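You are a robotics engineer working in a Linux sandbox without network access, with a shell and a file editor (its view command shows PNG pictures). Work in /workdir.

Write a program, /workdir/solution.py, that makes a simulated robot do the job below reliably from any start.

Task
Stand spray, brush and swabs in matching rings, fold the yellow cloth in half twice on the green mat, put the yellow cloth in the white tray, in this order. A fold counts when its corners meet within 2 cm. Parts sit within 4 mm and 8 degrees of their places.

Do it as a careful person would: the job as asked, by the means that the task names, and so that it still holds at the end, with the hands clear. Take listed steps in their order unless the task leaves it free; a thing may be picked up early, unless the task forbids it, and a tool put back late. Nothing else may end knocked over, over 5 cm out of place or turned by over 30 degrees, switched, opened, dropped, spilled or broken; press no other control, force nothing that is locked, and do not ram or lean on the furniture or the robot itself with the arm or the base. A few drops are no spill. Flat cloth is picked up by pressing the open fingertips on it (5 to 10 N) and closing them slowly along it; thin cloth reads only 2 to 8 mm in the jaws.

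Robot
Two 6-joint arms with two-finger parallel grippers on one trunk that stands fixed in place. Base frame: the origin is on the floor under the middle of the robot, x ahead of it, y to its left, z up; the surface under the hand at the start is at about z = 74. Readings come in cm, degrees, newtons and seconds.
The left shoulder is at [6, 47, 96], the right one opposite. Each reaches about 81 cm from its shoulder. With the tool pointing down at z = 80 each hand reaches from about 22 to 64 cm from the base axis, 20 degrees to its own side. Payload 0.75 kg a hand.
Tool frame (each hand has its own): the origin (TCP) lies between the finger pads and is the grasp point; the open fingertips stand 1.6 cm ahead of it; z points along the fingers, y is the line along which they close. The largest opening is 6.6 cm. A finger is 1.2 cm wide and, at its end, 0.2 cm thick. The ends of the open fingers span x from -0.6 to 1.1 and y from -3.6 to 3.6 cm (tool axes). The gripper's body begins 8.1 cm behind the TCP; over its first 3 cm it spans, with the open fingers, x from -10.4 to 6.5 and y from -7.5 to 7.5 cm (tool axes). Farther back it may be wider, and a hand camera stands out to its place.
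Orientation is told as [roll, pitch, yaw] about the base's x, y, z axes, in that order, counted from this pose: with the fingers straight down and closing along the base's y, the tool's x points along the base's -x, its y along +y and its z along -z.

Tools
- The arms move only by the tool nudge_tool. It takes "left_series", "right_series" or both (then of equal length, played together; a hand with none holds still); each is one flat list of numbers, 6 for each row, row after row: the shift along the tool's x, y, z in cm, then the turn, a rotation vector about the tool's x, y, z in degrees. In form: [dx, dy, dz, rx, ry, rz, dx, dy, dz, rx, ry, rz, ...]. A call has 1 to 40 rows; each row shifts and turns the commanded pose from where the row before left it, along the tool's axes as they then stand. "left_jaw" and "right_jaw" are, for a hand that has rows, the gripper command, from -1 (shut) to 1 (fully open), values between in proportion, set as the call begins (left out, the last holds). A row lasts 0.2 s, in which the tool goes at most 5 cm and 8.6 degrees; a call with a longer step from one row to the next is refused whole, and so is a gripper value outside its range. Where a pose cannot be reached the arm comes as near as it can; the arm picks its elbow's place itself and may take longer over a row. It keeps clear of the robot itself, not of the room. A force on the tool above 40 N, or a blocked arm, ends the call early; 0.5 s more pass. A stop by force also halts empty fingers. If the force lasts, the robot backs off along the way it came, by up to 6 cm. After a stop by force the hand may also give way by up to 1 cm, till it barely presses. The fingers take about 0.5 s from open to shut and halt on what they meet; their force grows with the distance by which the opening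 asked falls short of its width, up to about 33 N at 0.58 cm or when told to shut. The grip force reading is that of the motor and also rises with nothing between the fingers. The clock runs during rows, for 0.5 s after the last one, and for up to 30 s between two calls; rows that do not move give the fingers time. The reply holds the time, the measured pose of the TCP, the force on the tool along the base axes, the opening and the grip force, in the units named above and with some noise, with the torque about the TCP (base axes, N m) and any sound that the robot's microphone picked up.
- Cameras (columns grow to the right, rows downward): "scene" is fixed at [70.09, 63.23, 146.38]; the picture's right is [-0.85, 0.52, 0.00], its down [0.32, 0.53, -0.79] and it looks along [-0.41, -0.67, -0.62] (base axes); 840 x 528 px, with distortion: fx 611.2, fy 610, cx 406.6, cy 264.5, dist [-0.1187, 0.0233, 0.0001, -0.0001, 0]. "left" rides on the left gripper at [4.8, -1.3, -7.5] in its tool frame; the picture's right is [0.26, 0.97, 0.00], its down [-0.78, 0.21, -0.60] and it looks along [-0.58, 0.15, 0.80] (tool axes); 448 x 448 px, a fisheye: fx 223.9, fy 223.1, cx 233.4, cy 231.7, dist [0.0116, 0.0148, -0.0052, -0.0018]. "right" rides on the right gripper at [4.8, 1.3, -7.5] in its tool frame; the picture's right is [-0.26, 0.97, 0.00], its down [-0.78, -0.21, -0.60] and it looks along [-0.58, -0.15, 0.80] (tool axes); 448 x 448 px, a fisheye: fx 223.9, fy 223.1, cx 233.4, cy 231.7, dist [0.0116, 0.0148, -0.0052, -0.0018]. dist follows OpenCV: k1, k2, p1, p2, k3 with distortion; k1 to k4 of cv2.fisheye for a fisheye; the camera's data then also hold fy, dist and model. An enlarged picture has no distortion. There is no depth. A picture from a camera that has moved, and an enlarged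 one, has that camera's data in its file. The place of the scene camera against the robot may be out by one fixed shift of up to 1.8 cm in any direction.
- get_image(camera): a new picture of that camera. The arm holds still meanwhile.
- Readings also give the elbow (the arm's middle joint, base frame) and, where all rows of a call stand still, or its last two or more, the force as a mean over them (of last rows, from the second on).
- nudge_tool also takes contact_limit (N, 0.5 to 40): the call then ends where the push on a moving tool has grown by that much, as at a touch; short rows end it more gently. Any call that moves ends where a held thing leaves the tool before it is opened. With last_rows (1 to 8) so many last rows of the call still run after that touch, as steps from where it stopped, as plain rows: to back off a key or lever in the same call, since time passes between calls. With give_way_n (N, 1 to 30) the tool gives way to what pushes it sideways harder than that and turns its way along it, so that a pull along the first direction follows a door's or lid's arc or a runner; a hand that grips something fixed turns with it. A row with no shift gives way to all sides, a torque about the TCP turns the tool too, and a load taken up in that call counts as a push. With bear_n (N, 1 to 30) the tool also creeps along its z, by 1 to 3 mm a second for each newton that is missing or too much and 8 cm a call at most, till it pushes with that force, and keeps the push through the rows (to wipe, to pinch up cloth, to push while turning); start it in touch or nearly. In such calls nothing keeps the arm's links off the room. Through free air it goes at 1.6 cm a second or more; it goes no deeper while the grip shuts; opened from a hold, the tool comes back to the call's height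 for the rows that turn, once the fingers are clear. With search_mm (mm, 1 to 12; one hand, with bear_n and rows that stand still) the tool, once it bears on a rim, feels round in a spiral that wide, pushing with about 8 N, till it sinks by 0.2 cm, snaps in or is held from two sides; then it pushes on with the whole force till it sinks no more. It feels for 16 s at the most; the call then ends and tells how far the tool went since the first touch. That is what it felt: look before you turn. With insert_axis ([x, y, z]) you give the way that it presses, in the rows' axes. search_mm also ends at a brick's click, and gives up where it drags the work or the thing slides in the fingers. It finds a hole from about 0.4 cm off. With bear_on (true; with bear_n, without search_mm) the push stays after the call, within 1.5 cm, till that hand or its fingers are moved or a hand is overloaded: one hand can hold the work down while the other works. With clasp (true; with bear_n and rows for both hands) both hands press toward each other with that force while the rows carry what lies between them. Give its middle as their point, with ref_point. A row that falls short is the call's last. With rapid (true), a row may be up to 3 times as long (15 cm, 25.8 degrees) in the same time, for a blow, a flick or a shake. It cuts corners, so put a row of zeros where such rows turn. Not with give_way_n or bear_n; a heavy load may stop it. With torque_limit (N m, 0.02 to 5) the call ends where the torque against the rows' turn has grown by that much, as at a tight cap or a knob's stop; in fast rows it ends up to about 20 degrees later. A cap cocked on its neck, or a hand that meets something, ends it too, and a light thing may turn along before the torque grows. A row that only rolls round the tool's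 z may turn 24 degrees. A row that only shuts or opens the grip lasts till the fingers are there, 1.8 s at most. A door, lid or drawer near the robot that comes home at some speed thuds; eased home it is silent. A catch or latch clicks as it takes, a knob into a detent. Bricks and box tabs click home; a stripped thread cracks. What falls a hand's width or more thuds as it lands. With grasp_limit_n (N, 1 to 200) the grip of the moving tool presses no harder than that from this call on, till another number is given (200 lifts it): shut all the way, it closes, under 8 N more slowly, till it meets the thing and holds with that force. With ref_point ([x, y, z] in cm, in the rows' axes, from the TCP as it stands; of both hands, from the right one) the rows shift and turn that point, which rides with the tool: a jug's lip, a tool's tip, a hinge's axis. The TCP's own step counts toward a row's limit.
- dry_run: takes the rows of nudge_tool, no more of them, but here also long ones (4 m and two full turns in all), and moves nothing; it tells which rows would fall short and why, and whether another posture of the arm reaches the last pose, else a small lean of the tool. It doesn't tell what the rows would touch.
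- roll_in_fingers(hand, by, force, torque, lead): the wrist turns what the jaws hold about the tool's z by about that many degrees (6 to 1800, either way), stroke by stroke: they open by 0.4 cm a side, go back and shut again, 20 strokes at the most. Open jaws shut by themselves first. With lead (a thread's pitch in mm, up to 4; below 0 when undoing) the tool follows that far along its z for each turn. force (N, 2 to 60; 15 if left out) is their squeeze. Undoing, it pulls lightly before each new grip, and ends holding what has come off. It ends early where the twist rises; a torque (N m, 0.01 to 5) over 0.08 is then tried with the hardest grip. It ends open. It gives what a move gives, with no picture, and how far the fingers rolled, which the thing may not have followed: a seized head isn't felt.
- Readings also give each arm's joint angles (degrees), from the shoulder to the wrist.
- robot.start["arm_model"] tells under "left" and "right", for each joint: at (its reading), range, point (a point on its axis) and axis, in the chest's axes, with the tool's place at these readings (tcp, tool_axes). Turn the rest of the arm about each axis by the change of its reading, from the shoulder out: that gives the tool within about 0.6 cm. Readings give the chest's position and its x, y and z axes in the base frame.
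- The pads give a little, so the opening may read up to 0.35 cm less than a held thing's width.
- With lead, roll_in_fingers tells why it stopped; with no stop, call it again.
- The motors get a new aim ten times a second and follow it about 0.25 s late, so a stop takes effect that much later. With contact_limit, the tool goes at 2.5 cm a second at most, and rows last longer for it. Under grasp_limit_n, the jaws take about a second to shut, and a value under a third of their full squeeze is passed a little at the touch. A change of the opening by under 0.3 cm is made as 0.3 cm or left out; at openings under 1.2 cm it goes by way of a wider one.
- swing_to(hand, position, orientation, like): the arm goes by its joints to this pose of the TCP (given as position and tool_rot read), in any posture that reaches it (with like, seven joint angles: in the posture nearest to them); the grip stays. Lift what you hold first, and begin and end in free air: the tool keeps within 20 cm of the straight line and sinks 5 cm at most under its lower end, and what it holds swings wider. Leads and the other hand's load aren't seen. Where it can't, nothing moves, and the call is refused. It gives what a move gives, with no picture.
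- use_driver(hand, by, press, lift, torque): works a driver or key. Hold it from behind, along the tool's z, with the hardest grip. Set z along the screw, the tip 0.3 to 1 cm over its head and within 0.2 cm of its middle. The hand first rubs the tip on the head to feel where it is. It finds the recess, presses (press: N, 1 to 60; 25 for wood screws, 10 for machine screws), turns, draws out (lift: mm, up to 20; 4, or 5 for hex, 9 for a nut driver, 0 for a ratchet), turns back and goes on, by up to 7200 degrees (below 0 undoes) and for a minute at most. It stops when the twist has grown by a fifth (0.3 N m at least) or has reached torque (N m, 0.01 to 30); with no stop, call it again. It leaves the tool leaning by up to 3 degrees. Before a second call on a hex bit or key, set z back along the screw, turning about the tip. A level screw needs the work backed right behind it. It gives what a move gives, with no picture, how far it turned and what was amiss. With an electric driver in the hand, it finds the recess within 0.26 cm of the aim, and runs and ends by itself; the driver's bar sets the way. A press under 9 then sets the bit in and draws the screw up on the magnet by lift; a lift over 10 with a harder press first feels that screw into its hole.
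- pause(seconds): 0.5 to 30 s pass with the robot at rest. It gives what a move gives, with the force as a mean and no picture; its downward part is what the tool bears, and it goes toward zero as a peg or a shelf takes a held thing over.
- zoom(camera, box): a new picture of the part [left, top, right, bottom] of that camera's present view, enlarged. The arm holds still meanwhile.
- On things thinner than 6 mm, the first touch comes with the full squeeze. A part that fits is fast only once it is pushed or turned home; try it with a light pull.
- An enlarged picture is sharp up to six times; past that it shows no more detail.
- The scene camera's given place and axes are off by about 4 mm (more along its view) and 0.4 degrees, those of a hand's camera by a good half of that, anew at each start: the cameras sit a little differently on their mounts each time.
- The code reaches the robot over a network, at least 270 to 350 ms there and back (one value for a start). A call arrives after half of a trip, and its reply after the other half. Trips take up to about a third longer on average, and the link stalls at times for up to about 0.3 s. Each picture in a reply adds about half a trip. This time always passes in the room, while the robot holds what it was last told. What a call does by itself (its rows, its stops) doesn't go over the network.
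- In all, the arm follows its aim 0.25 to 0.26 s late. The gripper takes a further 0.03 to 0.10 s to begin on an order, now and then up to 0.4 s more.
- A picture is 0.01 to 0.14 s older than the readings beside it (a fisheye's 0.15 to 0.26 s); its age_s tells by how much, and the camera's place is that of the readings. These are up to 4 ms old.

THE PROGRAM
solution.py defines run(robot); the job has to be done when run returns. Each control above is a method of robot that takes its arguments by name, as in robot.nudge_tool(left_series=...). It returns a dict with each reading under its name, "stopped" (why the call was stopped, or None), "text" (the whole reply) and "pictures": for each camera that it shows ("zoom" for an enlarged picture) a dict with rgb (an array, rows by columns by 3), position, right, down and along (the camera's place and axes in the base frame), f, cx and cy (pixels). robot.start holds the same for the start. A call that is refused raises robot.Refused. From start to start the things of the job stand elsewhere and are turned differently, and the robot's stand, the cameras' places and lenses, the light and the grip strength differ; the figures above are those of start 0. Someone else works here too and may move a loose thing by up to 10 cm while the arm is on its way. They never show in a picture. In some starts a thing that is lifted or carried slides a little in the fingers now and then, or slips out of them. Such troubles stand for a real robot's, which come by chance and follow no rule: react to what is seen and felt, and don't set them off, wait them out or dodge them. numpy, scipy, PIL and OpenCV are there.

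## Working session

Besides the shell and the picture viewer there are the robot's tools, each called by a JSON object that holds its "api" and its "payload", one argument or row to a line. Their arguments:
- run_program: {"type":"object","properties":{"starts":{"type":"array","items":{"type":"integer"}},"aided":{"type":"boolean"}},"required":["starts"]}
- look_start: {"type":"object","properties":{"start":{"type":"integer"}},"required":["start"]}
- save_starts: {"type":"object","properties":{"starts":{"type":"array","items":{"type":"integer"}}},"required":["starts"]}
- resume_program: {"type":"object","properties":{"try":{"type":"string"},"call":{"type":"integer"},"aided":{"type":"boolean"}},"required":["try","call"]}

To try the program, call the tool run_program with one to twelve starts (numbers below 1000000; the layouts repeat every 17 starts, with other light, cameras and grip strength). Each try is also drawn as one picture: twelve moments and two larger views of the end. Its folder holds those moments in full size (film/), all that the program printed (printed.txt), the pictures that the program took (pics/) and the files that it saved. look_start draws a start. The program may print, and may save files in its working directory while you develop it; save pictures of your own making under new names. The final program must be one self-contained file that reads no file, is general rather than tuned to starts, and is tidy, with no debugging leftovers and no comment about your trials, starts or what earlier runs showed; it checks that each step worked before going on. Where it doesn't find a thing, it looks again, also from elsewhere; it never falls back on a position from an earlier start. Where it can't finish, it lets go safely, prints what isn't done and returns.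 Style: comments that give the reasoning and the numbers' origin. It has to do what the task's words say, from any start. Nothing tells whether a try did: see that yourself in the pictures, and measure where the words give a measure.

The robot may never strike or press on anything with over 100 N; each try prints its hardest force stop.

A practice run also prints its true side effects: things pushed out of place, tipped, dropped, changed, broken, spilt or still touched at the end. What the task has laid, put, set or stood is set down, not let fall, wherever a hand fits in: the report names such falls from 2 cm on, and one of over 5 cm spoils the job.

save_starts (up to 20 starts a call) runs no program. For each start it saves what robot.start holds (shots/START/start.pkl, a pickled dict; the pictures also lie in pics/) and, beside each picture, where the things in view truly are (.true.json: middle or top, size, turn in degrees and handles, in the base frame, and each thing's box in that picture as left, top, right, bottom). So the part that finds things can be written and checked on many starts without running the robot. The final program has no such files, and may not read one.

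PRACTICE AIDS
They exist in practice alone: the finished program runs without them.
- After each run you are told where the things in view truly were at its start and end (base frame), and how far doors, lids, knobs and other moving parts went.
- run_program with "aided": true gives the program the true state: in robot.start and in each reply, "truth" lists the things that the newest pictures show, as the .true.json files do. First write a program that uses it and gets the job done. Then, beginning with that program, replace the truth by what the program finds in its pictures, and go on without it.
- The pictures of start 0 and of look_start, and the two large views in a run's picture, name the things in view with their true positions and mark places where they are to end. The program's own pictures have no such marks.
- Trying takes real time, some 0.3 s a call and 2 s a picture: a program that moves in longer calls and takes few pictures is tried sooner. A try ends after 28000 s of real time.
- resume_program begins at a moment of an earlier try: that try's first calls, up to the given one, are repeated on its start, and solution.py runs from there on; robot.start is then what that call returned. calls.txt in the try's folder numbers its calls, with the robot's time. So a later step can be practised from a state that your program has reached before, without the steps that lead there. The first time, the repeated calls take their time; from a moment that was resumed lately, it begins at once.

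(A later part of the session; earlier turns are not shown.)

```bash
cd /workdir; cat src/h_fold.py
```

```text
def CORNERS(rig, look=True):  # dbg
    if look and LOG.truth: rig.look()  # dbg
    return np.array(TRUE('yellow cloth')) if LOG.truth else np.zeros((4, 3))  # dbg
def STACK(rig, tag, a, look=True):  # dbg
    k = CORNERS(rig, look)[[0, 3, 2, 1]]; d = (k - k[0]) @ np.array([a, np.cross(a, UP), UP]).T  # dbg
    P(tag, 'a', d[1:, 0].round(1), 'b', d[1:, 1].round(1), 'z', d[2:, 2].round(1), 'max %.1f' % max(length(p - q) for p in k for q in k), 'c0', k[0]); return d  # dbg
# ---------------------------------------------------------------- folding the cloth and putting it away

HALF_CLOTH = 16.15   # the cloth is 32.3 cm square
MEET, UNSURE = 2.0, 0.2   # the task's measure for the corners of a fold, and how well the pictures tell it
# The first nip is made this far beyond the middle line. The top layer then ends short, where its corners
# show against the bottom layer and it can be drawn exactly to its place; a long one would hide it.
OFF_MIDDLE = 1.8
NIP = 4.4            # from 3.8 cm apart the fingers may raise no ridge, from 5 cm one beside their middle
# The first fold's top layer is aimed LEAD to the left, and SLACK short at its right end. Drawn any farther, it
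# would turn the spine up there, and the pinch for the second fold could miss the inner layer.
LEAD, SLACK = 0.35, 0.4
INNER = 1.0    # the inner layer takes the shorter way round the second crease, and ends so far beyond the outer one
DRIFT = 0.45   # the half that is swung round draws the corner under it toward the robot by this much (measured)
# The swung half is let go this much short. An edge that curls up in the air falls out by up to 1.6 cm, and
# a stroke can draw a layer on but not push it back.
RESERVE = 0.9
SWING_END = MAT_TOP + 3.3   # the tips' height at the end of the second fold: over the ridge that the first nip left


class Folder(Fingers):
    def see(self, layers):
        """The cloth's outline, from both hands' cameras and the scene camera, nearer or higher if need be."""
        bench, rig = self.bench, self.rig
        for ahead, height in ((-5 if layers > 1 else -11, 20), (-14, 28), (2, 24)):
            bench.travel({hand: hand.within_reach((bench.mat.middle + [ahead, 15 * hand.side, height], tool_axes(0)))
                          for hand in rig.hands}, jaws={hand: 0 for hand in rig.hands}, step=4.0)
            views = [bench.locate(hand) for hand in rig.hands] + [rig.look()]
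            outline = cloth_outline(views, bench.mat, MAT_TOP + layers * LAYER)
            if outline is not None:
                LOG.keep('see', *views); P('SEE', layers, Sheet(outline).size, Sheet(outline).middle[:2], round(bearing(Sheet(outline).away), 1))  # dbg
                return Sheet(outline), views
        raise Trouble("the yellow cloth was not found")

    def watch(self, hand, corner, side):
        """Post a hand's camera over a far corner and a little outside it, from where the layers' edges show."""
        self.bench.travel({hand: hand.within_reach((corner + [5, 6 * side, 16], tool_axes(0)))},
                          jaws={hand: 0}, step=4.0)
        return self.bench.locate(hand)

    # ---- The first fold. The far corners lie at the end of the arms' reach, so the cloth is taken by its
    # middle line instead: it hangs in two halves, and is laid down toward the robot.

    def nip_stance(self, hand, corners, rim):
        """The stance across the middle of a side edge, as near to that edge as the things in the tray allow."""
        along = unit(corners[1] - corners[0])
        out, middle = np.cross(UP, along) * hand.side, corners.mean(0)
        # The ridge rises in the right place from 0.35 cm on the near side to 0.7 cm on the far side (measured).
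        middle = middle + along * (OFF_MIDDLE + 0.15)
        middle = middle + along * V['bias'][int(hand.side < 0)]  # dbg
        for inset in np.arange(1.3, 5, 0.3):
            spot = middle + out * ((rim - middle) @ out - inset) - along * NIP / 2
            t = Touch(hand, at_height(spot, MAT_TOP + LAYER), along, -90 * hand.side, 8)   # the task's 5 to 10 N
            room = clearance(t.pose(t.middle(NIP), t.axes), NIP, self.bench.obstacles())
            if room > 1.3:
                break
        P('  stance', hand.name, round(inset, 1), round(room, 1), t.lean)  # dbg
        return t

    def nip(self, sheet, hands, height):
        """Nip the cloth at the side edges of some hands, after a look from a height. Returns the touches that hold it."""
        sides = [[0, 3] if hand.side > 0 else [1, 2] for hand in hands]
        rims = [sheet.rim(sheet.corners[side].mean(0), sheet.left * hand.side) for hand, side in zip(hands, sides)]
        stances = list(map(self.nip_stance, hands, sheet.corners[sides, :], rims))
        # From right above the nip, the near corners would lie at the very rim of the pictures.
        views = self.hover(stances, NIP, UP * height - sheet.away * 2.5, shut=True)
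        touches = []
        for hand, side, rim, view in zip(hands, sides, rims, views):
            corners = [outermost(view, sheet.corners[k], sum(sheet.normals[k]), 2.0) for k in side]
            LOG.keep('hover1_' + hand.name, view)  # dbg
            rim = rim_in(view, rim, sheet.left * hand.side, 1.5)
            if rim is None or corners[0] is None or corners[1] is None:   # the cloth isn't where it was seen
                P('UNSEEN', hand.name, rim, corners)  # dbg
                return []
            touches.append(self.nip_stance(hand, np.array(corners) - tips_error(view, hand.pose), rim))
        self.press(touches, NIP)
        self.gather(touches)
        self.lift(touches, 1.5)
        for t in touches: P('NIP', t.hand.name, NIP, round(V['bias'][int(t.hand.side < 0)] + t.miss, 2), t.hand.opening)  # dbg
        return [t for t in touches if t.holds]

    def take_by_the_middle(self):
        """The touches of the left and the right hand. One that has caught the cloth waits while the other tries again."""
        held = []
        for height in (7, 7, 9, 7, 11, 9):
            if not held:
                sheet, _ = self.see(1)
            held += self.nip(sheet, [hand for hand in self.rig.hands if hand not in hands_of(held)], height)
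            V['bias'] = V['bias'] * 0  # dbg
            if len(held) == 2:
                return sorted(held, key=lambda t: -t.hand.side)
        raise Trouble("the cloth could not be picked up by its middle")

    def first_fold(self):
        mat = self.bench.mat
        touches = self.take_by_the_middle()
        away, left = heading(mat.yaw), heading(mat.yaw + 90)
        start = {t: t.point for t in touches}
        middle, span = sum(start.values()) / 2, level(start[touches[0]] - start[touches[1]])
        yaw = wrap(bearing(left) - bearing(span))
        # The tips come down 1.5 cm within the mat's near edge, where a finger still clears the tray's corner,
        # and as far to the right as the mat allows: there the right hand can follow all of the second fold.
        laid = mat.middle - away * 19.3 - left * np.clip(mat.middle[1] - 1, 0, 2.3) + UP * 0.6
        # The longer half hangs 15.5 cm below the tips. Setting out 5 cm beyond that draws both halves out straight.
        hung = laid + away * (15.5 + 5.0) + UP * (15.5 + 2)

        def lifted(t, share):
            return at_height(start[t], start[t][2] + share * (hung - start[t])[2]), t.axes

        def carried(t, share):
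            rotation = turn(UP * yaw * share)
            point = middle + (hung - middle) * share + rotation @ span * t.hand.side / 2
            return at_height(point, hung[2]), rotation @ t.axes

        def lowered(t, share):
            point = hung + level(laid - hung) * share + UP * (laid - hung)[2] * share ** 1.4
            return point + left * length(span) / 2 * t.hand.side, turn(UP * yaw) @ t.axes

        self.follow(touches, lifted, np.linspace(0.2, 1, 5))
        self.follow(touches, carried, np.linspace(0.2, 1, 5), 1.5)
        self.follow(touches, lowered, np.linspace(0, 1, 13)[1:])
        P('LAID', [t.hand.opening for t in touches])  # dbg
        self.let_go(touches)

    def lips(self, sheet, hand, wide, mind_spine):
        """The top corner at a hand's end of the first fold, and the spine there. None if the corner doesn't show.

        Also returns how far that corner lies within the outline's side, and how far beyond the bottom layer.
        """
        out, away, corner = sheet.left * hand.side, sheet.away, sheet.corners[3 if hand.side > 0 else 2]
        close = self.rig.enlarge(hand, self.watch(hand, corner, hand.side), [corner - out - away * 2.5], 7)
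        top = top_corner(close, corner - away * 1.5, out, away)
        LOG.image(close.rgb, 'lip'); LOG.keep('lip_' + hand.name, close, corner=corner, out=out, away=away)  # dbg
        if top is None:
            P('  lips', hand.name, None)  # dbg
            return None

        def rim(view, point, way):
            seen = rim_in(view, sheet.rim(point, way), way, 1.5)
            return sheet.rim(point, way) if seen is None else seen

        within, short = ((rim(close, top - other * 2, way) - top) @ way for way, other in ((out, away), (away, out)))
        # A top layer that is too long hides the bottom one, but it makes the fold wider by half of its excess.
        # The nip's ridge takes up some 1.3 cm of that excess, and a width within 0.5 cm of right tells nothing.
        lip, spine = (rim(wide, corner - out * 3.5 - away * 8, way) for way in (away, -away))
        excess = 2 * ((lip - spine) @ away - HALF_CLOTH - 0.1)   # the crease bulges by 0.1 cm
        c = CORNERS(self.rig); k = 3 if hand.side > 0 else 2; P('  lips', hand.name, (np.array([sheet.left, sheet.away]) @ (c[k] - c[3 - k])).round(1), np.round([within, short, excess, 2 * ((top - spine) @ away - HALF_CLOTH)], 1))  # dbg
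        if mind_spine and hand.side < 0 and short < 1.0 and excess < -1.2:   # turned up, it makes the fold look narrow
            P('STANDS')  # dbg
            return top, spine, within, 0.1
        return top, spine, within, SLACK * (hand.side < 0) - short if short > 0.45 else (excess + 1.3) * (excess > 1.0)

    def square_up(self):
        """Check the first fold, and slide its top layer to rights. Returns the cloth as it then lies."""
        for rounds_left in range(7, -1, -1):
            sheet, views = self.see(2)
            # A spine that two strokes haven't laid flat stays as it is: the corners matter more.
            ends = [self.lips(sheet, hand, view, rounds_left > 4) for hand, view in zip(self.rig.hands, views)]
            if None in ends:
                continue
            tops, spines, within, beyond = zip(*ends)
            # The cloth is no true square: folded straight, its top layer lies about 0.75 cm to the right.
            miss = LEAD - (within[1] - within[0])
            good = -0.7 < min(beyond) and max(beyond) <= 0 and abs(miss) < 0.65
            if good or (rounds_left < 3 and max(np.hypot(beyond, miss)) < 1.5):
                return sheet
            # The cloth buckles ahead of a finger, so it is always drawn from the side that it is to go to.
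            if max(beyond) > 0:
                # Too far back does no harm: a layer that falls short can be drawn exactly to its place.
                strokes = {hand: (spine + sheet.away * (excess + 2.5), -sheet.away * (excess + 1))
                           for hand, spine, excess in zip(self.rig.hands, spines, beyond) if excess > 0}
            else:
                # Drawn sideways, the layer also turns, so that its leading corner loses a third of the way.
                turned = miss - 0.5 * (beyond[0] - beyond[1])
                strokes = {hand: (top - (sheet.left * hand.side + sheet.away) * 3,
                                  sheet.left * miss + sheet.away * (max(turned * hand.side, 0) / 3 - excess))
                           for hand, top, excess in zip(self.rig.hands, tops, beyond)}
            P('DRAG1', *[h.name[0] + str((np.array([sheet.left, sheet.away]) @ s[1]).round(1)) for h, s in strokes.items()])  # dbg
            self.drag(strokes, MAT_TOP + 2 * LAYER)
        raise Trouble("the corners of the first fold don't meet")

    # ---- The second fold. The right hand takes the right end of the spine, where it gets both layers. It
    # turns that corner over along a diagonal, and then swings it round to the left end of the spine, so that
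    # the crease rolls on to the middle line and the free corners follow, drawn out flat.

    def pinch(self, hand, find_rim, rim, out, layers, depth, roll, force):
        """Pinch all layers at a folded edge: one fingertip pins them, the other sweeps in over the mat.

        Returns the touch; None if the edge isn't where it was seen, or wasn't caught.
        """
        z = MAT_TOP + layers * LAYER * 0.8
        opening = (depth + 1.2) / np.cos(np.radians(roll))   # the outer tip lands 1.2 cm beside the cloth
        t = Touch(hand, at_height(rim - out * depth, z), out, 0, force, roll)
        view, = self.hover([t], opening)
        seen = find_rim(view)
        LOG.keep('hover_' + hand.name, view); P('  rim', None if seen is None else (seen - rim)[:2])  # dbg
        if seen is None:
            return None
        t.spot = at_height(seen - out * depth, z)
        self.press([t], opening)
        self.sweep([t], opening)
        self.lift([t], 1.0)
        P('PINCHED', t.lean, hand.opening, 'd %.1f' % ((seen - t.spot) @ out))  # dbg
        return t if t.holds else None

    def second_fold(self):
        rig = self.rig
        for _ in range(4):
            sheet = self.square_up()
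            a, b = sheet.left, sheet.away
            spine = sheet.rim(sheet.middle, -b)
            left_end, right_end = (spine + a * ((sheet.rim(spine + b * 4, way) - spine) @ a) for way in (a, -a))
            out = -unit(a + b)

            def corner(view):
                """Where the two edges cross, less the 0.5 cm by which the cloth is rounded off there."""
                side, near = rim_in(view, right_end + b * 3.5, -a, 2.5), rim_in(view, right_end + a * 3.5, -b, 2.5)
                return None if side is None or near is None else side + b * ((near - side) @ b) - out * 0.5

            whole = self.watch(rig.left, sheet.corners[3], 1)
            bottom = outermost(rig.enlarge(rig.left, whole, [sheet.corners[3]], 6), sheet.corners[3], a + b, 2.0)
            c0 = CORNERS(rig)  # dbg
            # A steep roll gets the outer finger under the corner, so that it doesn't draw the bottom layer in.
            t = bottom is not None and self.pinch(rig.right, corner, right_end - out * 0.5, out, 2, 1.8, 32, 4)
            c = CORNERS(rig) - c0; P('SHEAR', (1.8, 2, 32, 4), (np.array([a, b]) @ c[1]).round(1), (np.array([a, b]) @ c[2]).round(1), (np.array([a, b]) @ (c0[2] - c0[1])).round(1))  # dbg
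            if t:
                break
        else:
            raise Trouble("the cloth could not be gripped for the second fold")

        self.steer(t, self.swing(t, level(left_end + right_end) / 2, a, b), whole, bottom, a, b)
        if not t.holds:
            raise Trouble("the cloth slipped out of the fingers in the second fold")
        self.shift([t], UP * (MAT_TOP + 1.8 - t.point[2]), 0.5)
        self.let_go([t])
        self.bench.park(rig.right)
        self.even_up(bottom, a, b)

    def swing(self, t, hinge, a, b):
        """Turn the gripped corner over and swing it round the middle of the spine. Returns the hand's last axes."""
        grip, low, high = level(t.spot), t.point[2], MAT_TOP + 2.3   # the tips keep the pinched corner over the cloth

        def image(angle):
            """The grip mirrored in a crease at an angle to the middle line, with slack at first and a pull at last."""
            normal = turn(-UP * angle) @ a
            return grip + normal * (2 * (hinge - grip) @ normal + np.interp(angle, [0, 45], [0.8, -1.0]))

        def over(t, x):
            share = (1 - np.cos(np.pi * x)) / 2
            height = low + (high - low) * share + 6 * np.sin(np.pi * x)
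            return grip + (image(45) - grip) * share + UP * height, t.rolled(t.roll * (1 - share), share)

        def swung(t, angle):
            height = high + (SWING_END - high) * smooth_step((20 - angle) / 14)
            # The lean that reach asks for would hold the free corner up in the air; this tilt lets it down.
            tilt = turn(a * 18 * smooth_step((40 - angle) / 25))
            return image(angle) + UP * height, tilt @ turn(UP * (90 - 2 * angle)) @ t.rolled(0, 1)

        # The top half lands up to 4 degrees ahead of the hand, and can be drawn on but not pushed back.
        self.follow([t], over, np.linspace(0.05, 1, 20))
        self.follow([t], swung, np.linspace(43, 5.5, 20))
        return swung(t, 5.5)[1]

    def steer(self, t, axes, whole, bottom, a, b):
        """Draw the held half on till its corners lie on the bottom one, as the left hand's camera shows them."""
        skew = 0
        for _ in range(8):
            corners = self.stack_corners(self.rig.left, whole, bottom - a, a, b)
            if corners is None:
                break
            top, leftmost, farthest = (corner - bottom for corner in corners)
            # A pinch that took more of the outer layer lets the inner one peep out at the far side. That one
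            # can't be moved afterwards but the top one can, so then it is the inner corner that is placed.
            if farthest @ b > 0.25:
                skew = (farthest - top) @ b
            further = max(skew - 0.5, 0)
            # The two upper corners are to lie on either side of the two lower ones, of which one has drifted.
            inner = leftmost @ a if leftmost @ a > 0.35 else top @ a + max(INNER - further, 0)
            short, beyond = -(top @ a + inner) / 2 - RESERVE, top @ b + further + DRIFT
            P('  top', np.round([top @ a, top @ b, leftmost @ a, skew], 1))  # dbg
            if short < 0.5 and abs(beyond) < 0.5:
                break
            # The corner goes up to 1.6 times as far as the hand. The top half pivots at the crease's far
            # end: what the corner lies too far away, a turn takes back.
            short, beyond = np.clip(short, 0, 3), np.clip(beyond, -2, 2)
            axes = turn(-UP * np.degrees(0.6 * beyond / HALF_CLOTH)) @ axes
            goal = at_height(t.point + 0.6 * (a * short - (a + b) * beyond), SWING_END)
            self.rig.move({t.hand: [t.within_reach(goal, axes)]}, step=0.5, hold=1)

    def stack_corners(self, hand, whole, guess, a, b):
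        """Of the twice folded cloth's corners, the top one and those farthest out along a and b; or None."""
        for guess in (guess, guess - a * 4 + b * 2):   # the second is where a top half ends that lags
            close = self.rig.enlarge(hand, whole, [guess], 6.5)
            top = top_corner(close, guess, a, b)
            LOG.keep('top', close, bottom=guess + a); LOG.image(close.rgb, 'top'); STACK(self.rig, 'TOP', a)  # dbg
            if top is not None:
                outer = [outermost(close, top + way * 2.5, way + (a + b), 5.0) for way in (a, b)]
                if outer[0] is not None and outer[1] is not None:
                    return top, *outer
        return None

    def gape(self, hand, corner, a, b):
        """The top one of the four corners, the direction to the one farthest out, and how far apart they lie."""
        for aside in (0, 0.5, 1.0, 1.5):
            corners = self.stack_corners(hand, self.watch(hand, corner + (a + b) * aside, 1), corner - a, a, b)
            if corners is not None:
                top, *outer = corners
                way = max((other - top for other in outer), key=length)
                P('EVEN', np.round([way @ a, way @ b, max(length(way) - 0.15, length(outer[0] - outer[1]))], 1))  # dbg
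                # An edge's shadow begins 0.15 cm within it.
                return top, unit(way), max(length(way) - 0.15, length(outer[0] - outer[1]))
        raise Trouble("the four corners of the cloth were not seen")

    def even_up(self, bottom, a, b):
        """Check that the four corners meet, and draw the top one out if it falls short of the bottom one."""
        for rounds_left in range(3, -1, -1):
            top, way, apart = self.gape(self.rig.left, bottom, a, b)
            # A stroke takes the inner layer along by half of its length, so it does no good beyond that corner.
            short = (bottom - top) @ way
            if apart < MEET - 0.8 or short < 0.6 or not rounds_left:   # the way to the tray may add 0.7 cm
                break
            self.drag({self.rig.left: (top - (a + b) * 2.7, way * short)}, bottom[2] + 2 * LAYER)
        if apart > MEET + UNSURE:
            raise Trouble("the corners of the second fold don't meet")

    # ---- Into the tray. A folded cloth that hangs falls open, so it is drawn by its last fold, which holds
    # all four layers: along the mat, over the tray's wall and down into the well.

    def put_in_tray(self):
        bench, rig, hand = self.bench, self.rig, self.rig.right
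        # A steep roll gets the outer finger under the stack, so that no layer is drawn in more than the others.
        # If that catches nothing, the grip goes deeper and flatter.
        for depth, roll, force in ((1.3, 40, 4), (1.6, 30, 5), (2.0, 20, 6), (2.4, 12, 7), (2.9, 10, 7)):
            sheet, _ = self.see(4)
            if np.abs(sheet.size - HALF_CLOTH).max() > 4:   # the corners' 2 cm, and the creases' bulges
                raise Trouble("the cloth doesn't lie folded into a quarter")
            bench.park(rig.left)
            bench.find_tray()
            out, extent = -sheet.left, (sheet.outline - sheet.middle) @ sheet.away
            rim = sheet.rim(sheet.middle + sheet.away * (extent.max() + extent.min()) / 2, out)
            t = self.pinch(hand, lambda view: rim_in(view, rim, out, 2.0), rim, out, 4, depth, roll, force)
            if t is None:
                continue
            STACK(rig, 'GRIPPED', -out)  # dbg
            self.draw_in(t)
            self.let_go([t])
            a, b = heading(bench.tray.yaw + 90), heading(bench.tray.yaw)
            STACK(rig, 'TRAY', a)  # dbg
            if LOG.truth: P('well', (np.array(LOG.truth['yellow cloth']['centre']) - bench.tray.well)[:2], 'top', LOG.truth['yellow cloth']['top_z'], 'tray moved', (np.array(TRUE('white tray')[0]) - bench.tray.middle)[:2])  # dbg
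            if self.lies_in_well():
                corner = at_height(bench.tray.well + (a + b) * HALF_CLOTH / 2, TRAY_FLOOR + 2 * LAYER)
                if self.gape(hand, corner, a, b)[2] > MEET + UNSURE:
                    raise Trouble("the corners of the cloth have come apart on the way to the tray")
                return
        raise Trouble("the folded cloth could not be laid in the tray")

    def draw_in(self, t):
        tray = self.bench.tray
        onward = heading(tray.yaw - 90)
        end = at_height(tray.well + onward * 6.4, TRAY_FLOOR + 1.0)   # half the folded cloth, less what is gripped
        # The cloth trails its grip like a cart whose axle lies 11 cm behind. That point is led along a smooth
        # curve; the hand keeps ahead of it along the tangent. The last 16 cm, over the well, are straight.
        trail, straight, landing = 11, 16, 5
        first, last = level(t.spot - t.out * trail), level(end - onward * (trail + straight))
        third = length(last - first) / 3
        knots = np.array([first, first + t.out * third, last - onward * third, last])

        def axes(way, share):
            """The roll goes over to -12 degrees, which keeps the outer finger off the tray's far wall."""
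            return turn(UP * wrap(bearing(way) - bearing(t.out))) @ t.rolled(t.roll * (1 - share) - 12 * share, share)

        def drawn(t, x):
            weights = np.array([(1 - x) ** 2, 2 * x * (1 - x), x * x])
            way = unit(weights @ np.diff(knots, axis=0))
            point = weights @ (knots[:3] + x * np.diff(knots, axis=0))
            return at_height(point + way * trail, MAT_TOP + 3 + 4 * smooth_step(x / 0.9)), axes(way, x)

        def landed(t, rest):
            share = max(1 - rest / landing, 0)
            return end - onward * rest + UP * (MAT_TOP + 7 - end[2]) * (1 - share ** 1.4), axes(onward, 1)

        self.follow([t], drawn, np.linspace(0, 1, 17), 1.0)
        self.follow([t], landed, np.arange(straight)[::-1], 1.2)

    def lies_in_well(self):
        """Whether the middle of the well is covered, and no cloth hangs out over its walls."""
        bench, hand, tray = self.bench, self.rig.right, self.bench.tray
        bench.travel({hand: (at_height(tray.well, TABLE + 20), tool_axes(0))}, jaws={hand: 0})
        views = [bench.locate(hand), self.rig.look()]
        grid = table_grid(tray.well, WELL_SIZE / 2 + 3, 0.5)
        off_middle = np.abs((grid - tray.well) @ turn(UP * tray.yaw))[:, :2].max(1)
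        shares = []
        for points in (grid[off_middle < 6] + UP, grid[off_middle > WELL_SIZE / 2 + 1.5] + UP * 2):
            shown = np.array([view.shows(points) for view in views])
            yellow = np.array([is_yellow(view.colours(points)) for view in views])
            shares.append((yellow & shown).any(0).mean())
        P('IN WELL', np.round(shares, 2)); LOG.keep('well', *views, well=tray.well, yaw=tray.yaw)  # dbg
        return shares[0] > 0.8 and shares[1] < 0.03
```

```bash
cd /workdir; ls runs/084_start100105; tail -40 runs/084_start100105/out.txt | cut -c1-260; echo ------; tail -25 runs/084_start100112/out.txt | cut -c1-200
```

```text
calls.txt
dbg_012_map.png
dbg_032_map.png
dbg_035_lip.png
dbg_039_lip.png
dbg_052_map.png
dbg_055_lip.png
dbg_059_lip.png
dbg_078_top.png
dbg_081_top.png
dbg_084_top.png
dbg_087_top.png
dbg_090_top.png
film
film.png
keep_012_see.pkl
keep_015_hover1_left.pkl
keep_015_hover1_right.pkl
keep_032_see.pkl
keep_035_lip_left.pkl
keep_039_lip_right.pkl
keep_052_see.pkl
keep_055_lip_left.pkl
keep_059_lip_right.pkl
keep_066_hover_right.pkl
keep_078_top.pkl
keep_081_top.pkl
keep_084_top.pkl
keep_087_top.pkl
keep_090_top.pkl
log.pkl
out.txt
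pics
printed.txt
solution.py
#31 t=65 locate right [ 0.04 -0.09  0.18] [ 0.01 -0.74  0.11]  124
#32 t=65 SEE 2 [16.88 32.53] [34.54  5.05] -3.1
#34 t=69 locate left [-0.07  0.19  0.  ] [-0.31  0.46  0.22]  130
#36 t=69   lips left [-1.2 -2.4] [ 0.7  2.4  0.5 -4.2]
#38 t=73 locate right [0.01 0.11 0.02] [ 0.09 -0.09  0.03]  133
#40 t=73   lips right [-1.1 -2.5] [-0.   2.6  0.4 -4.8]
#40 t=73 DRAG1 l[1.1 2.8] r[1.1 2.2]
#40 t=73   stroke left 0 0 8.7
#40 t=73   stroke right 0 0 8.7
#42 t=78 locate left [ 0.26 -0.12 -0.29] [-0.36 -0.49 -0.07]  195
#43 t=78 locate right [-0.09 -0.09  0.07] [-0.12  0.17 -0.02]  133
#45 t=84   touch left 0 [ 0.14  0.2  -0.88] [-2.3, 1.2, 11.5]
#45 t=84   touch right 0 [ 0.15 -0.1   0.03] [-2.2, -1.8, 6.3]
#46 t=87   dragged [-0.6 -0.2] [-0.4  0. ]
#47 t=88   dragged [-0.1 -0. ] [-0.1  0.1]
#50 t=93 locate left [ 0.01 -0.14 -0.48] [ 0.69  0.3  -0.13]  193
#51 t=93 locate right [ 0.01 -0.01  0.03] [-0.01 -0.19  0.04]  125
#52 t=93 SEE 2 [16.68 31.72] [35.24  5.3 ] -3.5
#54 t=97 locate left [-0.1   0.2   0.02] [-0.29  0.45  0.21]  131
#56 t=97   lips left [-0.4  0. ] [ 0.   0.3 -0.1 -1.2]
#58 t=102 locate right [0.01 0.1  0.02] [ 0.09 -0.05 -0.01]  133
#60 t=102   lips right [-0.3 -0.2] [ 0.1  0.2 -1.2 -1.5]
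#62 t=105 locate left [-0.02  0.08 -0.  ] [-0.16  0.19  0.07]  131
#66 t=111 locate right [ 0.18 -0.61  0.  ] [-1.36  0.04 -0.28]  159
#66 t=111   rim [-0.24  0.16]
#68 t=117   touch right -32 [0.13 0.02 0.  ] [-2.3, -7.1, 9.5]
#71 t=120    text: stopped in row 2 (right hand): the force on the tool passed its limit at 41 N (the readings are from after the stop); the commanded pose is now the measured one ['stopped in row 2 (right hand): the force on the tool passed its limit at 41 N 
#74 t=124 PINCHED -32 0.15 d 1.9
#75 t=124 SHEAR (1.8, 2, 32, 4) [0. 0.] [0. 0.] [-0.3 -0.2]
#79 t=137 TOP a [-0.4 -5.6 -6.1] b [-0.1  3.3  3.5] z [0.1 0.1] max 7.0 c0 [44.4 22.3 74.3]
#79 t=137   top [-6.   3.5  0.1 -0.1]
#82 t=140 TOP a [-0.3 -4.1 -4.6] b [-0.2  2.4  2.4] z [0.1 0.2] max 5.2 c0 [44.4 22.3 74.3]
#82 t=140   top [-4.6  2.5  0.1 -0.1]
#85 t=143 TOP a [-0.3 -2.1 -2.5] b [-0.2  1.   1.2] z [0.3 0.4] max 2.8 c0 [44.4 22.3 74.3]
#85 t=143   top [-2.7  1.2  0.1 -0.1]
#88 t=146 TOP a [-0.2 -1.3 -1.8] b [-0.3 -0.1  0. ] z [0.4 0.5] max 1.9 c0 [44.4 22.3 74.3]
#88 t=146   top [-1.9  0.1  0.1 -0.1]
#91 t=149 TOP a [-0.2 -0.8 -1.3] b [-0.3 -0.6 -0.3] z [0.5 0.5] max 1.4 c0 [44.4 22.3 74.3]
#91 t=149   top [-1.4 -0.2  0.1 -0.1]
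#91 t=149 Trouble the cloth slipped out of the fingers in the second fold
------
#79 t=134   top [-3.   2.9 -0.1  0. ]
#82 t=137 TOP a [-0.2 -0.7 -1.6] b [-0.5  1.4  1.5] z [0.6 0.5] max 2.5 c0 [44.  22.8 74.3]
#82 t=137   top [-1.9  1.5 -0.  -0.1]
#85 t=140 TOP a [-0.2 -0.1 -1. ] b [-0.5 -0.3 -0.1] z [0.4 0.5] max 1.1 c0 [44.  22.8 74.3]
#85 t=140   top [-1.3 -0.1 -0.  -0.1]
#94 t=158 locate left [-0.    0.01 -0.  ] [-0.04  0.01 -0.04]  139
#96 t=158 TOP a [-0.2 -0.1 -1.1] b [-0.5 -0.2 -0.1] z [0.4 0.5] max 1.2 c0 [44.  22.8 74.3]
#96 t=158 EVEN [1.2 0.  1.1]
#98 t=163 locate left [-0.03 -0.02 -0.08] [-0.17 -0.12 -0.06]  202
#99 t=163 locate right [-0.01 -0.04  0.12] [ 0.21 -0.23 -0.34]  143
#100 t=163 SEE 4 [16.6 16.4] [35.77 14.45] 0.0
#103 t=170 locate right [-0.  0.  0.] [ 0.02 -0.1   0.15]  73
#104 t=170 tray 1 [ 52.06 -25.17] 0.6 0.82 hand 0.08 [-0.3  0.1] ([41.8, -25.0, 75.7], 0)
#106 t=176 locate right [-0.03 -0.    0.01] [ 0.28  0.07 -0.07]  211
#106 t=176   rim [0.   0.07]
#108 t=181   touch right 0 [0.15 0.2  0.28] [-2.7, -5.9, 6.5]
#115 t=190 PINCHED 0 0.89 d 1.5
#116 t=190 GRIPPED a [-0.2 -0.5 -1.6] b [-0.5 -0.3  0. ] z [0.4 0.5] max 1.7 c0 [44.  22.8 74.3]
#124 t=212 TRAY a [-0.3 -0.6 -2. ] b [-0.6 -0.4  0.2] z [0.4 0.4] max 2.0 c0 [ 45.9 -15.7  74.5]
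#124 t=212 well [-0.66  0.4 ] top 77.0 tray moved [-0.16  0.07]
#126 t=216 locate right [-0.01  0.06  0.09] [ 0.08 -0.14 -0.02]  155
#127 t=216 IN WELL [1. 0.]
#129 t=219 locate right [-0.02 -0.11 -0.01] [-0.18  0.21 -0.11]  143
#131 t=219 TOP a [-0.3 -0.6 -2. ] b [-0.6 -0.4  0.2] z [0.4 0.4] max 2.0 c0 [ 45.9 -15.7  74.5]
#131 t=219 EVEN [ 2.2 -0.3  2. ]
```

```bash
cd /workdir; cat src/g_cloth.py
```

```text
# ---------------------------------------------------------------- seeing the cloth

LAYER = 0.2   # the cloth's thickness


def is_cloth(view, points):
    """Red against blue tells the cloth (0.28 and more) from mat and tray (under 0.05), also in the shade."""
    red, _, blue = np.moveaxis(view.colours(points), -1, 0)
    return (red - blue) / (red + blue + 20) > 0.13


def cloth_outline(views, mat, z):
    """The outline of what is yellow in some view and green in none; None if the mat has no more than a scrap of it."""
    step, half = 0.2, 36
    grid = table_grid(mat.middle, half, step) + UP * (z - TABLE)
    on_mat, side = mat.holds(grid), round(len(grid) ** 0.5)
    yellow, green = np.zeros((2, len(grid)), bool)
    for view in views:
        colours, shown = view.colours(grid), view.shows(grid)
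        hue, found = hsv(colours)[0], is_yellow(colours) & shown
        if (found & on_mat).any():
            # A colour cast can lift the wooden top beside the table to hue 44, but it stays 10 under the cloth.
            yellow |= found & (hue > min(np.median(hue[found & on_mat]) - 9, 46))
        green |= is_green(colours) & shown
    area = (yellow & ~green).reshape(side, side).astype(np.uint8)
    # The rim of that top may pass for yellow too, but only in strips under 2 cm wide.
    area &= cv2.dilate(cv2.morphologyEx(area, cv2.MORPH_OPEN, np.ones((11, 11))), np.ones((7, 7)))
    area = cv2.morphologyEx(area, cv2.MORPH_OPEN, np.ones((3, 3)))
    LOG.image(np.dstack([area * 255, yellow.reshape(side, side) * np.uint8(255), green.reshape(side, side) * np.uint8(100)]).transpose(1, 0, 2)[::-1, ::-1].copy(), 'map')  # dbg
    patches = cv2.connectedComponents(area)[1]
    sizes = np.bincount(patches.ravel(), on_mat & (area.ravel() > 0)) * step ** 2
    if sizes.max() < 80:
        return None
    patch = (patches == np.argmax(sizes)).astype(np.uint8)
    contour = cv2.findContours(patch, cv2.RETR_EXTERNAL, cv2.CHAIN_APPROX_NONE)[0][0]
    return grid.reshape(side, side, 3)[contour[:, 0, 1], contour[:, 0, 0]]


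class Sheet:
    """The cloth as it lies, open or folded: a four-sided figure.

    Its corners are counted from the near left one: near left, near right, far right, far left.
    """

    def __init__(self, outline):
        self.outline = outline
        yaw = (cv2.minAreaRect(outline[:, :2].astype(np.float32))[2] + 45) % 90 - 45
        self.away, self.left = heading(yaw), heading(yaw + 90)
        self.normals = [(a * self.away, b * self.left) for a, b in ((-1, 1), (-1, -1), (1, -1), (1, 1))]
        self.corners = np.array([outline[np.argmax(outline @ (a + b))] for a, b in self.normals])
        self.middle = self.corners.mean(0)
        self.size = np.array([np.ptp(outline @ self.away), np.ptp(outline @ self.left)])

    def rim(self, point, out):
        """Where the outline is crossed, going out from a point."""
        offsets = self.outline - point
        beside = np.abs(offsets @ np.cross(UP, out))
        return point + out * (offsets @ out)[beside < beside.min() + 0.8].max()


def rim_in(view, guess, out, reach):
    """Where the cloth's outline crosses the line through a guess; None if it doesn't show there."""
    steps = np.arange(-reach, reach, 0.05)
    lines = guess + np.linspace(-1.5, 1.5, 13)[:, None, None] * np.cross(UP, out) + steps[:, None] * out
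    ends = np.argmin(is_cloth(view, lines), 1)
    seen = (ends > 0) & view.shows(lines[np.arange(len(ends)), ends] + 0.2 * out)
    return guess + out * np.median(steps[ends[seen]]) if seen.sum() > 2 else None


def outermost(view, guess, out, reach):
    """The point of the cloth near a guess that lies farthest in a direction; None if its end doesn't show."""
    points = table_grid(guess, reach, 0.05) + UP * (guess[2] - TABLE)
    side = round(len(points) ** 0.5)
    cloth = cv2.morphologyEx(is_cloth(view, points).reshape(side, side).astype(np.uint8), cv2.MORPH_OPEN, np.ones((4, 4)))
    if not cloth.any():
        return None
    # The floor beyond the table's edge is reddish too: only the patch that lies farthest inward is the cloth.
    patches = cv2.connectedComponents(cloth)[1].ravel()
    points = points[patches == patches[np.argmin(np.where(patches, points @ out, np.inf))]]
    point = points[np.argmax(points @ out)]
    return point if np.abs(point - guess).max() < reach - 0.15 and view.shows(point + 0.2 * unit(out)) else None


def tips_error(view, pose):
    """How far the shut fingertips, dark on the cloth, lie aside from where a hand's camera is told they are."""
    aside, ahead = np.arange(-1, 1.01, 0.02), np.arange(1.6, -0.4, -0.02)
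    light = view.colours(pose[0] + np.stack(np.broadcast_arrays(ahead, aside[:, None], TIP), -1) @ pose[1].T).sum(-1)
    free = (light > 0.4 * (light.max() + light.min())).sum(1)
    return pose[1][:, 1] * np.clip(aside[free <= free.min() + 5].mean(), -0.5, 0.5)


def edge_marks(view, guess, out, along):
    """A map round a guess, and on it marks over 0 where an edge that faces `out` runs for 2.5 cm up to the point.

    An edge on the layer under it shows as a thin shadow, 5 % darker or more; the nap varies by 2 %.
    """
    steps = np.arange(-7.5, 5, 0.05)
    grid = guess + steps[:, None, None] * out + steps[:, None] * along
    light = np.log(view.colours(grid)[..., :2].sum(-1) + 20)
    cloth = is_cloth(view, grid) & view.shows(grid) & view.shows(grid + 0.5 * (out + along))
    before, earlier = np.roll(light, 4, 0), np.roll(light, 8, 0)
    fall = np.clip(before - light - np.maximum(earlier - before, 0), -0.03, 0.05) * np.roll(cloth, 4, 0)
    # Lines of 50 steps, at slants of up to 16 degrees.
    lines = [cv2.line(np.zeros((31, 51), np.float32), (48, 15), (0, 15 + rise), 1) for rise in range(-14, 15)]
    marks = np.max([cv2.filter2D(fall.astype(np.float32), -1, line / line.sum(), anchor=(50, 15)) for line in lines], 0)
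    marks[:10] = marks[:, :50] = 0   # here the rolls and the lines leave the map
    return grid, marks - 0.028


def top_corner(view, guess, a, b):
    """The corner of the top layer, where edges that face a and b meet within 5 cm of a guess; or None.

    The top layer hides all that lies within its corner. So it is the innermost of the corners whose two edges
    run on inward past all the others; a lower corner that peeps out at one side has an edge that ends at it.
    """
    grid, side = edge_marks(view, guess, a, b)
    lip = edge_marks(view, guess, b, a)[1].T
    marks = np.minimum(side, lip)
    count, labels = cv2.connectedComponents((marks > 0).astype(np.uint8))
    # A true corner's mark reaches 0.02; specks of the nap stay under 0.004.
    corners = [np.average(np.argwhere(labels == k), 0, marks[labels == k]).round().astype(int)
               for k in range(1, count) if marks[labels == k].max() > 0.005]
    if not corners:
        return None
    row, column = np.min(corners, 0)
    whole = [(i, j) for i, j in corners if min(side[i - 8:i + 9, column].max(), lip[row, j - 8:j + 9].max()) > 0]
    return grid[tuple(min(whole or corners, key=sum))]


# ---------------------------------------------------------------- touching the cloth

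def smooth_step(x):
    x = np.clip(x, 0, 1)
    return x * x * (3 - 2 * x)


class Touch:
    """A hand's stance on the cloth: one fingertip on `spot`, the other toward `out` from it.

    A positive roll lowers the outer fingertip. Of the two yaws that close along `out`, the nearer to `yaw`
    is taken. Both tips must touch, so the tool may lean only in the plane of its pads: as near to `lean` as the
    arm allows. `force` is what the fingers are to press with, and `shift` the way that they are to slide.
    """

    def __init__(self, hand, spot, out, yaw, force, roll=0.0, shift=np.zeros(3), lean=0):
        self.hand, self.spot, self.out, self.roll, self.force = hand, spot, out, roll, force
        self.yaw = min((bearing(out) + 90, bearing(out) - 90), key=lambda choice: abs(wrap(choice - yaw)))
        # The soft joints make 8 N from a command some 5 cm under the surface, so that must be in reach too.
        under = -UP * 0.75 * force
        for self.lean in sorted(range(-40, 41, 2), key=lambda choice: abs(choice - lean)) + [lean]:
            self.axes = self.rolled(roll)
            self.tip = np.array([np.clip(0.06 * self.lean, -0.6, 0.6), 0, TIP])   # leaning, a tip stands on its corner
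            self.feasible = all(hand.reaches(self.pose(spot + offset, self.axes))
                                for offset in (UP * 5, under, under + shift))
            if self.feasible:
                break

    def rolled(self, roll, share=0.0):
        """The tool's axes at a roll, with a share of the lean taken out."""
        return turn(np.cross(UP, self.out) * roll) @ tool_axes(self.yaw, self.lean * (1 - share))

    def pose(self, point, axes):
        return point - axes @ self.tip, axes

    def within_reach(self, point, axes):
        return self.hand.within_reach(self.pose(point, axes), self.tip)

    def middle(self, opening):
        """Where the middle between the tips belongs at an opening: the inner one on its spot, neither in the mat."""
        rise, run = opening * np.sin(np.radians(self.roll)), opening * np.cos(np.radians(self.roll))
        return at_height(self.spot + self.out * run / 2, max(self.spot[2], MAT_TOP + rise) - rise / 2)

    @property
    def point(self):
        """The middle between the fingertips."""
        return self.hand.pose[0] + self.hand.pose[1] @ self.tip

    @property
    def holds(self):
        """Cloth in the jaws reads 0.17 or more, empty jaws read 0."""
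        return self.hand.opening > 0.12


def hands_of(touches):
    return [touch.hand for touch in touches]


def jaws_of(touches, opening):
    return {touch.hand: opening for touch in touches}


def bearing_down(touches):
    """The options of a call that presses straight down, however the tools lean."""
    return {"bear_n": touches[0].force, "insert_axis": unit(sum(-UP @ t.hand.pose[1] for t in touches)).round(3).tolist()}


class Fingers:
    """The small movements of which all work on the cloth is made, for one hand or for both at once."""

    def __init__(self, bench):
        self.bench, self.rig = bench, bench.rig

    def hover(self, touches, opening, offset=UP * 4.5, shut=False):
        """Bring hands over their spots, and let their cameras tell where they truly are."""
        self.bench.travel({t.hand: t.pose(t.middle(opening) + offset, t.axes) for t in touches},
                          jaws=jaws_of(touches, 0 if shut else opening))
        return [self.bench.locate(t.hand) for t in touches]

    def press(self, touches, opening):
        """Set the fingertips down. Where they stop tells the hand's height better than its camera did."""
        self.rig.move({t.hand: [t.pose(t.middle(opening) + UP * height, t.axes) for height in (2.5, -0.2)]
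                       for t in touches}, step=0.6, pressing=True, jaws=jaws_of(touches, opening))
        self.rig.stay(hands_of(touches), 7, **bearing_down(touches))
        for t in touches:
            miss = t.point - t.middle(opening)
            P('  touch', t.hand.name, t.lean, miss, LOG.calls[-1][t.hand.name]['F'])  # dbg
            if abs(miss[2]) < 1.2:   # farther off, it isn't the flat cloth that has stopped them
                t.hand.correct(-UP * (miss[2] + 0.07), np.eye(3))   # the cloth gives a little
            t.spot = t.spot + level(miss)
            t.miss = miss @ t.out  # dbg

    def gather(self, touches):
        """Shut slowly while pressing, so that the cloth rises between the fingers."""
        for _ in range(3):   # the call may end early, when the ridge gives way in the jaws
            if not self.rig.stay(hands_of(touches), 14, jaws=jaws_of(touches, 0), grasp_limit_n=7.9,
                                 **bearing_down(touches)):
                break
        self.rig.stay(hands_of(touches), 3, jaws=jaws_of(touches, 0), grasp_limit_n=200)

    def sweep(self, touches, opening):
        """Shut by small steps while the hands follow, so that the inner fingers stay put."""
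        for step in [*np.arange(opening - 0.7, 1.15, -0.7), 0]:   # the gripper takes no finer steps under 1.2
            self.rig.push({t.hand: at_height(t.middle(step) - t.point, (t.middle(step) - t.middle(opening))[2])
                           for t in touches}, 2, jaws=jaws_of(touches, step), grasp_limit_n=200,
                          **bearing_down(touches))
            opening = step
        self.rig.stay(hands_of(touches), 3, jaws=jaws_of(touches, 0))

    def stroke_stance(self, hand, spot, shift):
        """The stance for a stroke that keeps the hand's housing clear of the things in the rings; or None."""
        radial, others = bearing(spot - hand.shoulder), self.bench.obstacles()
        for lean, yaw in product((0, 20, 32), radial + np.array([0, 30, -30, 60, -60, 90, -90])):
            t = Touch(hand, spot, heading(yaw + 90), yaw, 4, shift=shift, lean=lean)
            room = min(clearance(t.pose(point, t.axes), 0, others) for point in (spot, spot + shift))
            if t.feasible and room > 1.8:
                P('  stroke', hand.name, round(yaw - radial), t.lean, round(room, 1))  # dbg
                return t
        return None

    def drag(self, strokes, z):
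        """Slide the top layer with shut fingers, by a (spot, shift) for each hand; the layers under it stay."""
        touches = [self.stroke_stance(hand, at_height(spot, z), shift) for hand, (spot, shift) in strokes.items()]
        touches = [t for t in touches if t]
        if not touches:
            return
        self.hover(touches, 0)
        self.press(touches, 0)
        goals = {t: t.point + strokes[t.hand][1] for t in touches}
        for _ in range(3):   # friction keeps a hand up to 0.5 cm behind its command
            rest = {t.hand: level(goal - t.point) for t, goal in goals.items()}
            most = max(way @ unit(strokes[hand][1]) for hand, way in rest.items())
            if most < 0.15:
                break
            self.rig.push(rest, int(most / 0.5) + 1, **bearing_down(touches))
            P('  dragged', *[(t.point - goals[t])[:2].round(1) for t in touches])  # dbg
        for t in touches:
            t.spot = t.point
        self.lift(touches, 3)

    def lift(self, touches, height):
        """Pressing has crept the command down by an unknown length, so it is taken back until the tips rise."""
        for _ in range(5):
            for t in touches:
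                t.hand.goal = t.hand.read
            self.rig.move({t.hand: [raised(t.hand.pose, max(height, 1.0))] for t in touches}, step=1.0)
            touches = [t for t in touches if t.point[2] < t.spot[2] + height / 3]
            if not touches:
                break

    def follow(self, touches, place, shares, step=1.2):
        """Lead the fingertips along place(touch, share) = (point, axes)."""
        return self.rig.move({t.hand: [t.within_reach(*place(t, share)) for share in shares] for t in touches},
                             step=step, hold=1)

    def shift(self, touches, offset, step=1.0, **options):
        self.rig.move({t.hand: [t.within_reach(t.point + offset, t.hand.pose[1])] for t in touches}, step=step, **options)

    def let_go(self, touches):
        """Open a little, and wide once the tips are over the tray's rim; then feel whether the cloth came along."""
        for _ in range(3):
            for opening, rise in ((2.3, 1.5), (4.5, 4.0)):
                self.rig.stay(hands_of(touches), 3, jaws=jaws_of(touches, opening))
                self.shift(touches, UP * rise)
            self.rig.stay(hands_of(touches), 4, jaws=jaws_of(touches, 0))
            touches = [t for t in touches if t.holds]
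            if not touches:
                return
            P('CLINGS')  # dbg
            self.shift(touches, -UP * 5)
        raise Trouble("the cloth clings to the fingers")

    def put_down(self):
        """Lower any cloth that is still in the fingers, and let go of it."""
        touches = [Touch(hand, hand.pose[0], heading(0), 0, 0) for hand in self.rig.hands if 0.12 < hand.opening < 1.0]
        if touches:
            self.shift(touches, UP * min(TRAY_RIM + 0.5 - min(t.point[2] for t in touches), 0))
            self.let_go(touches)
```

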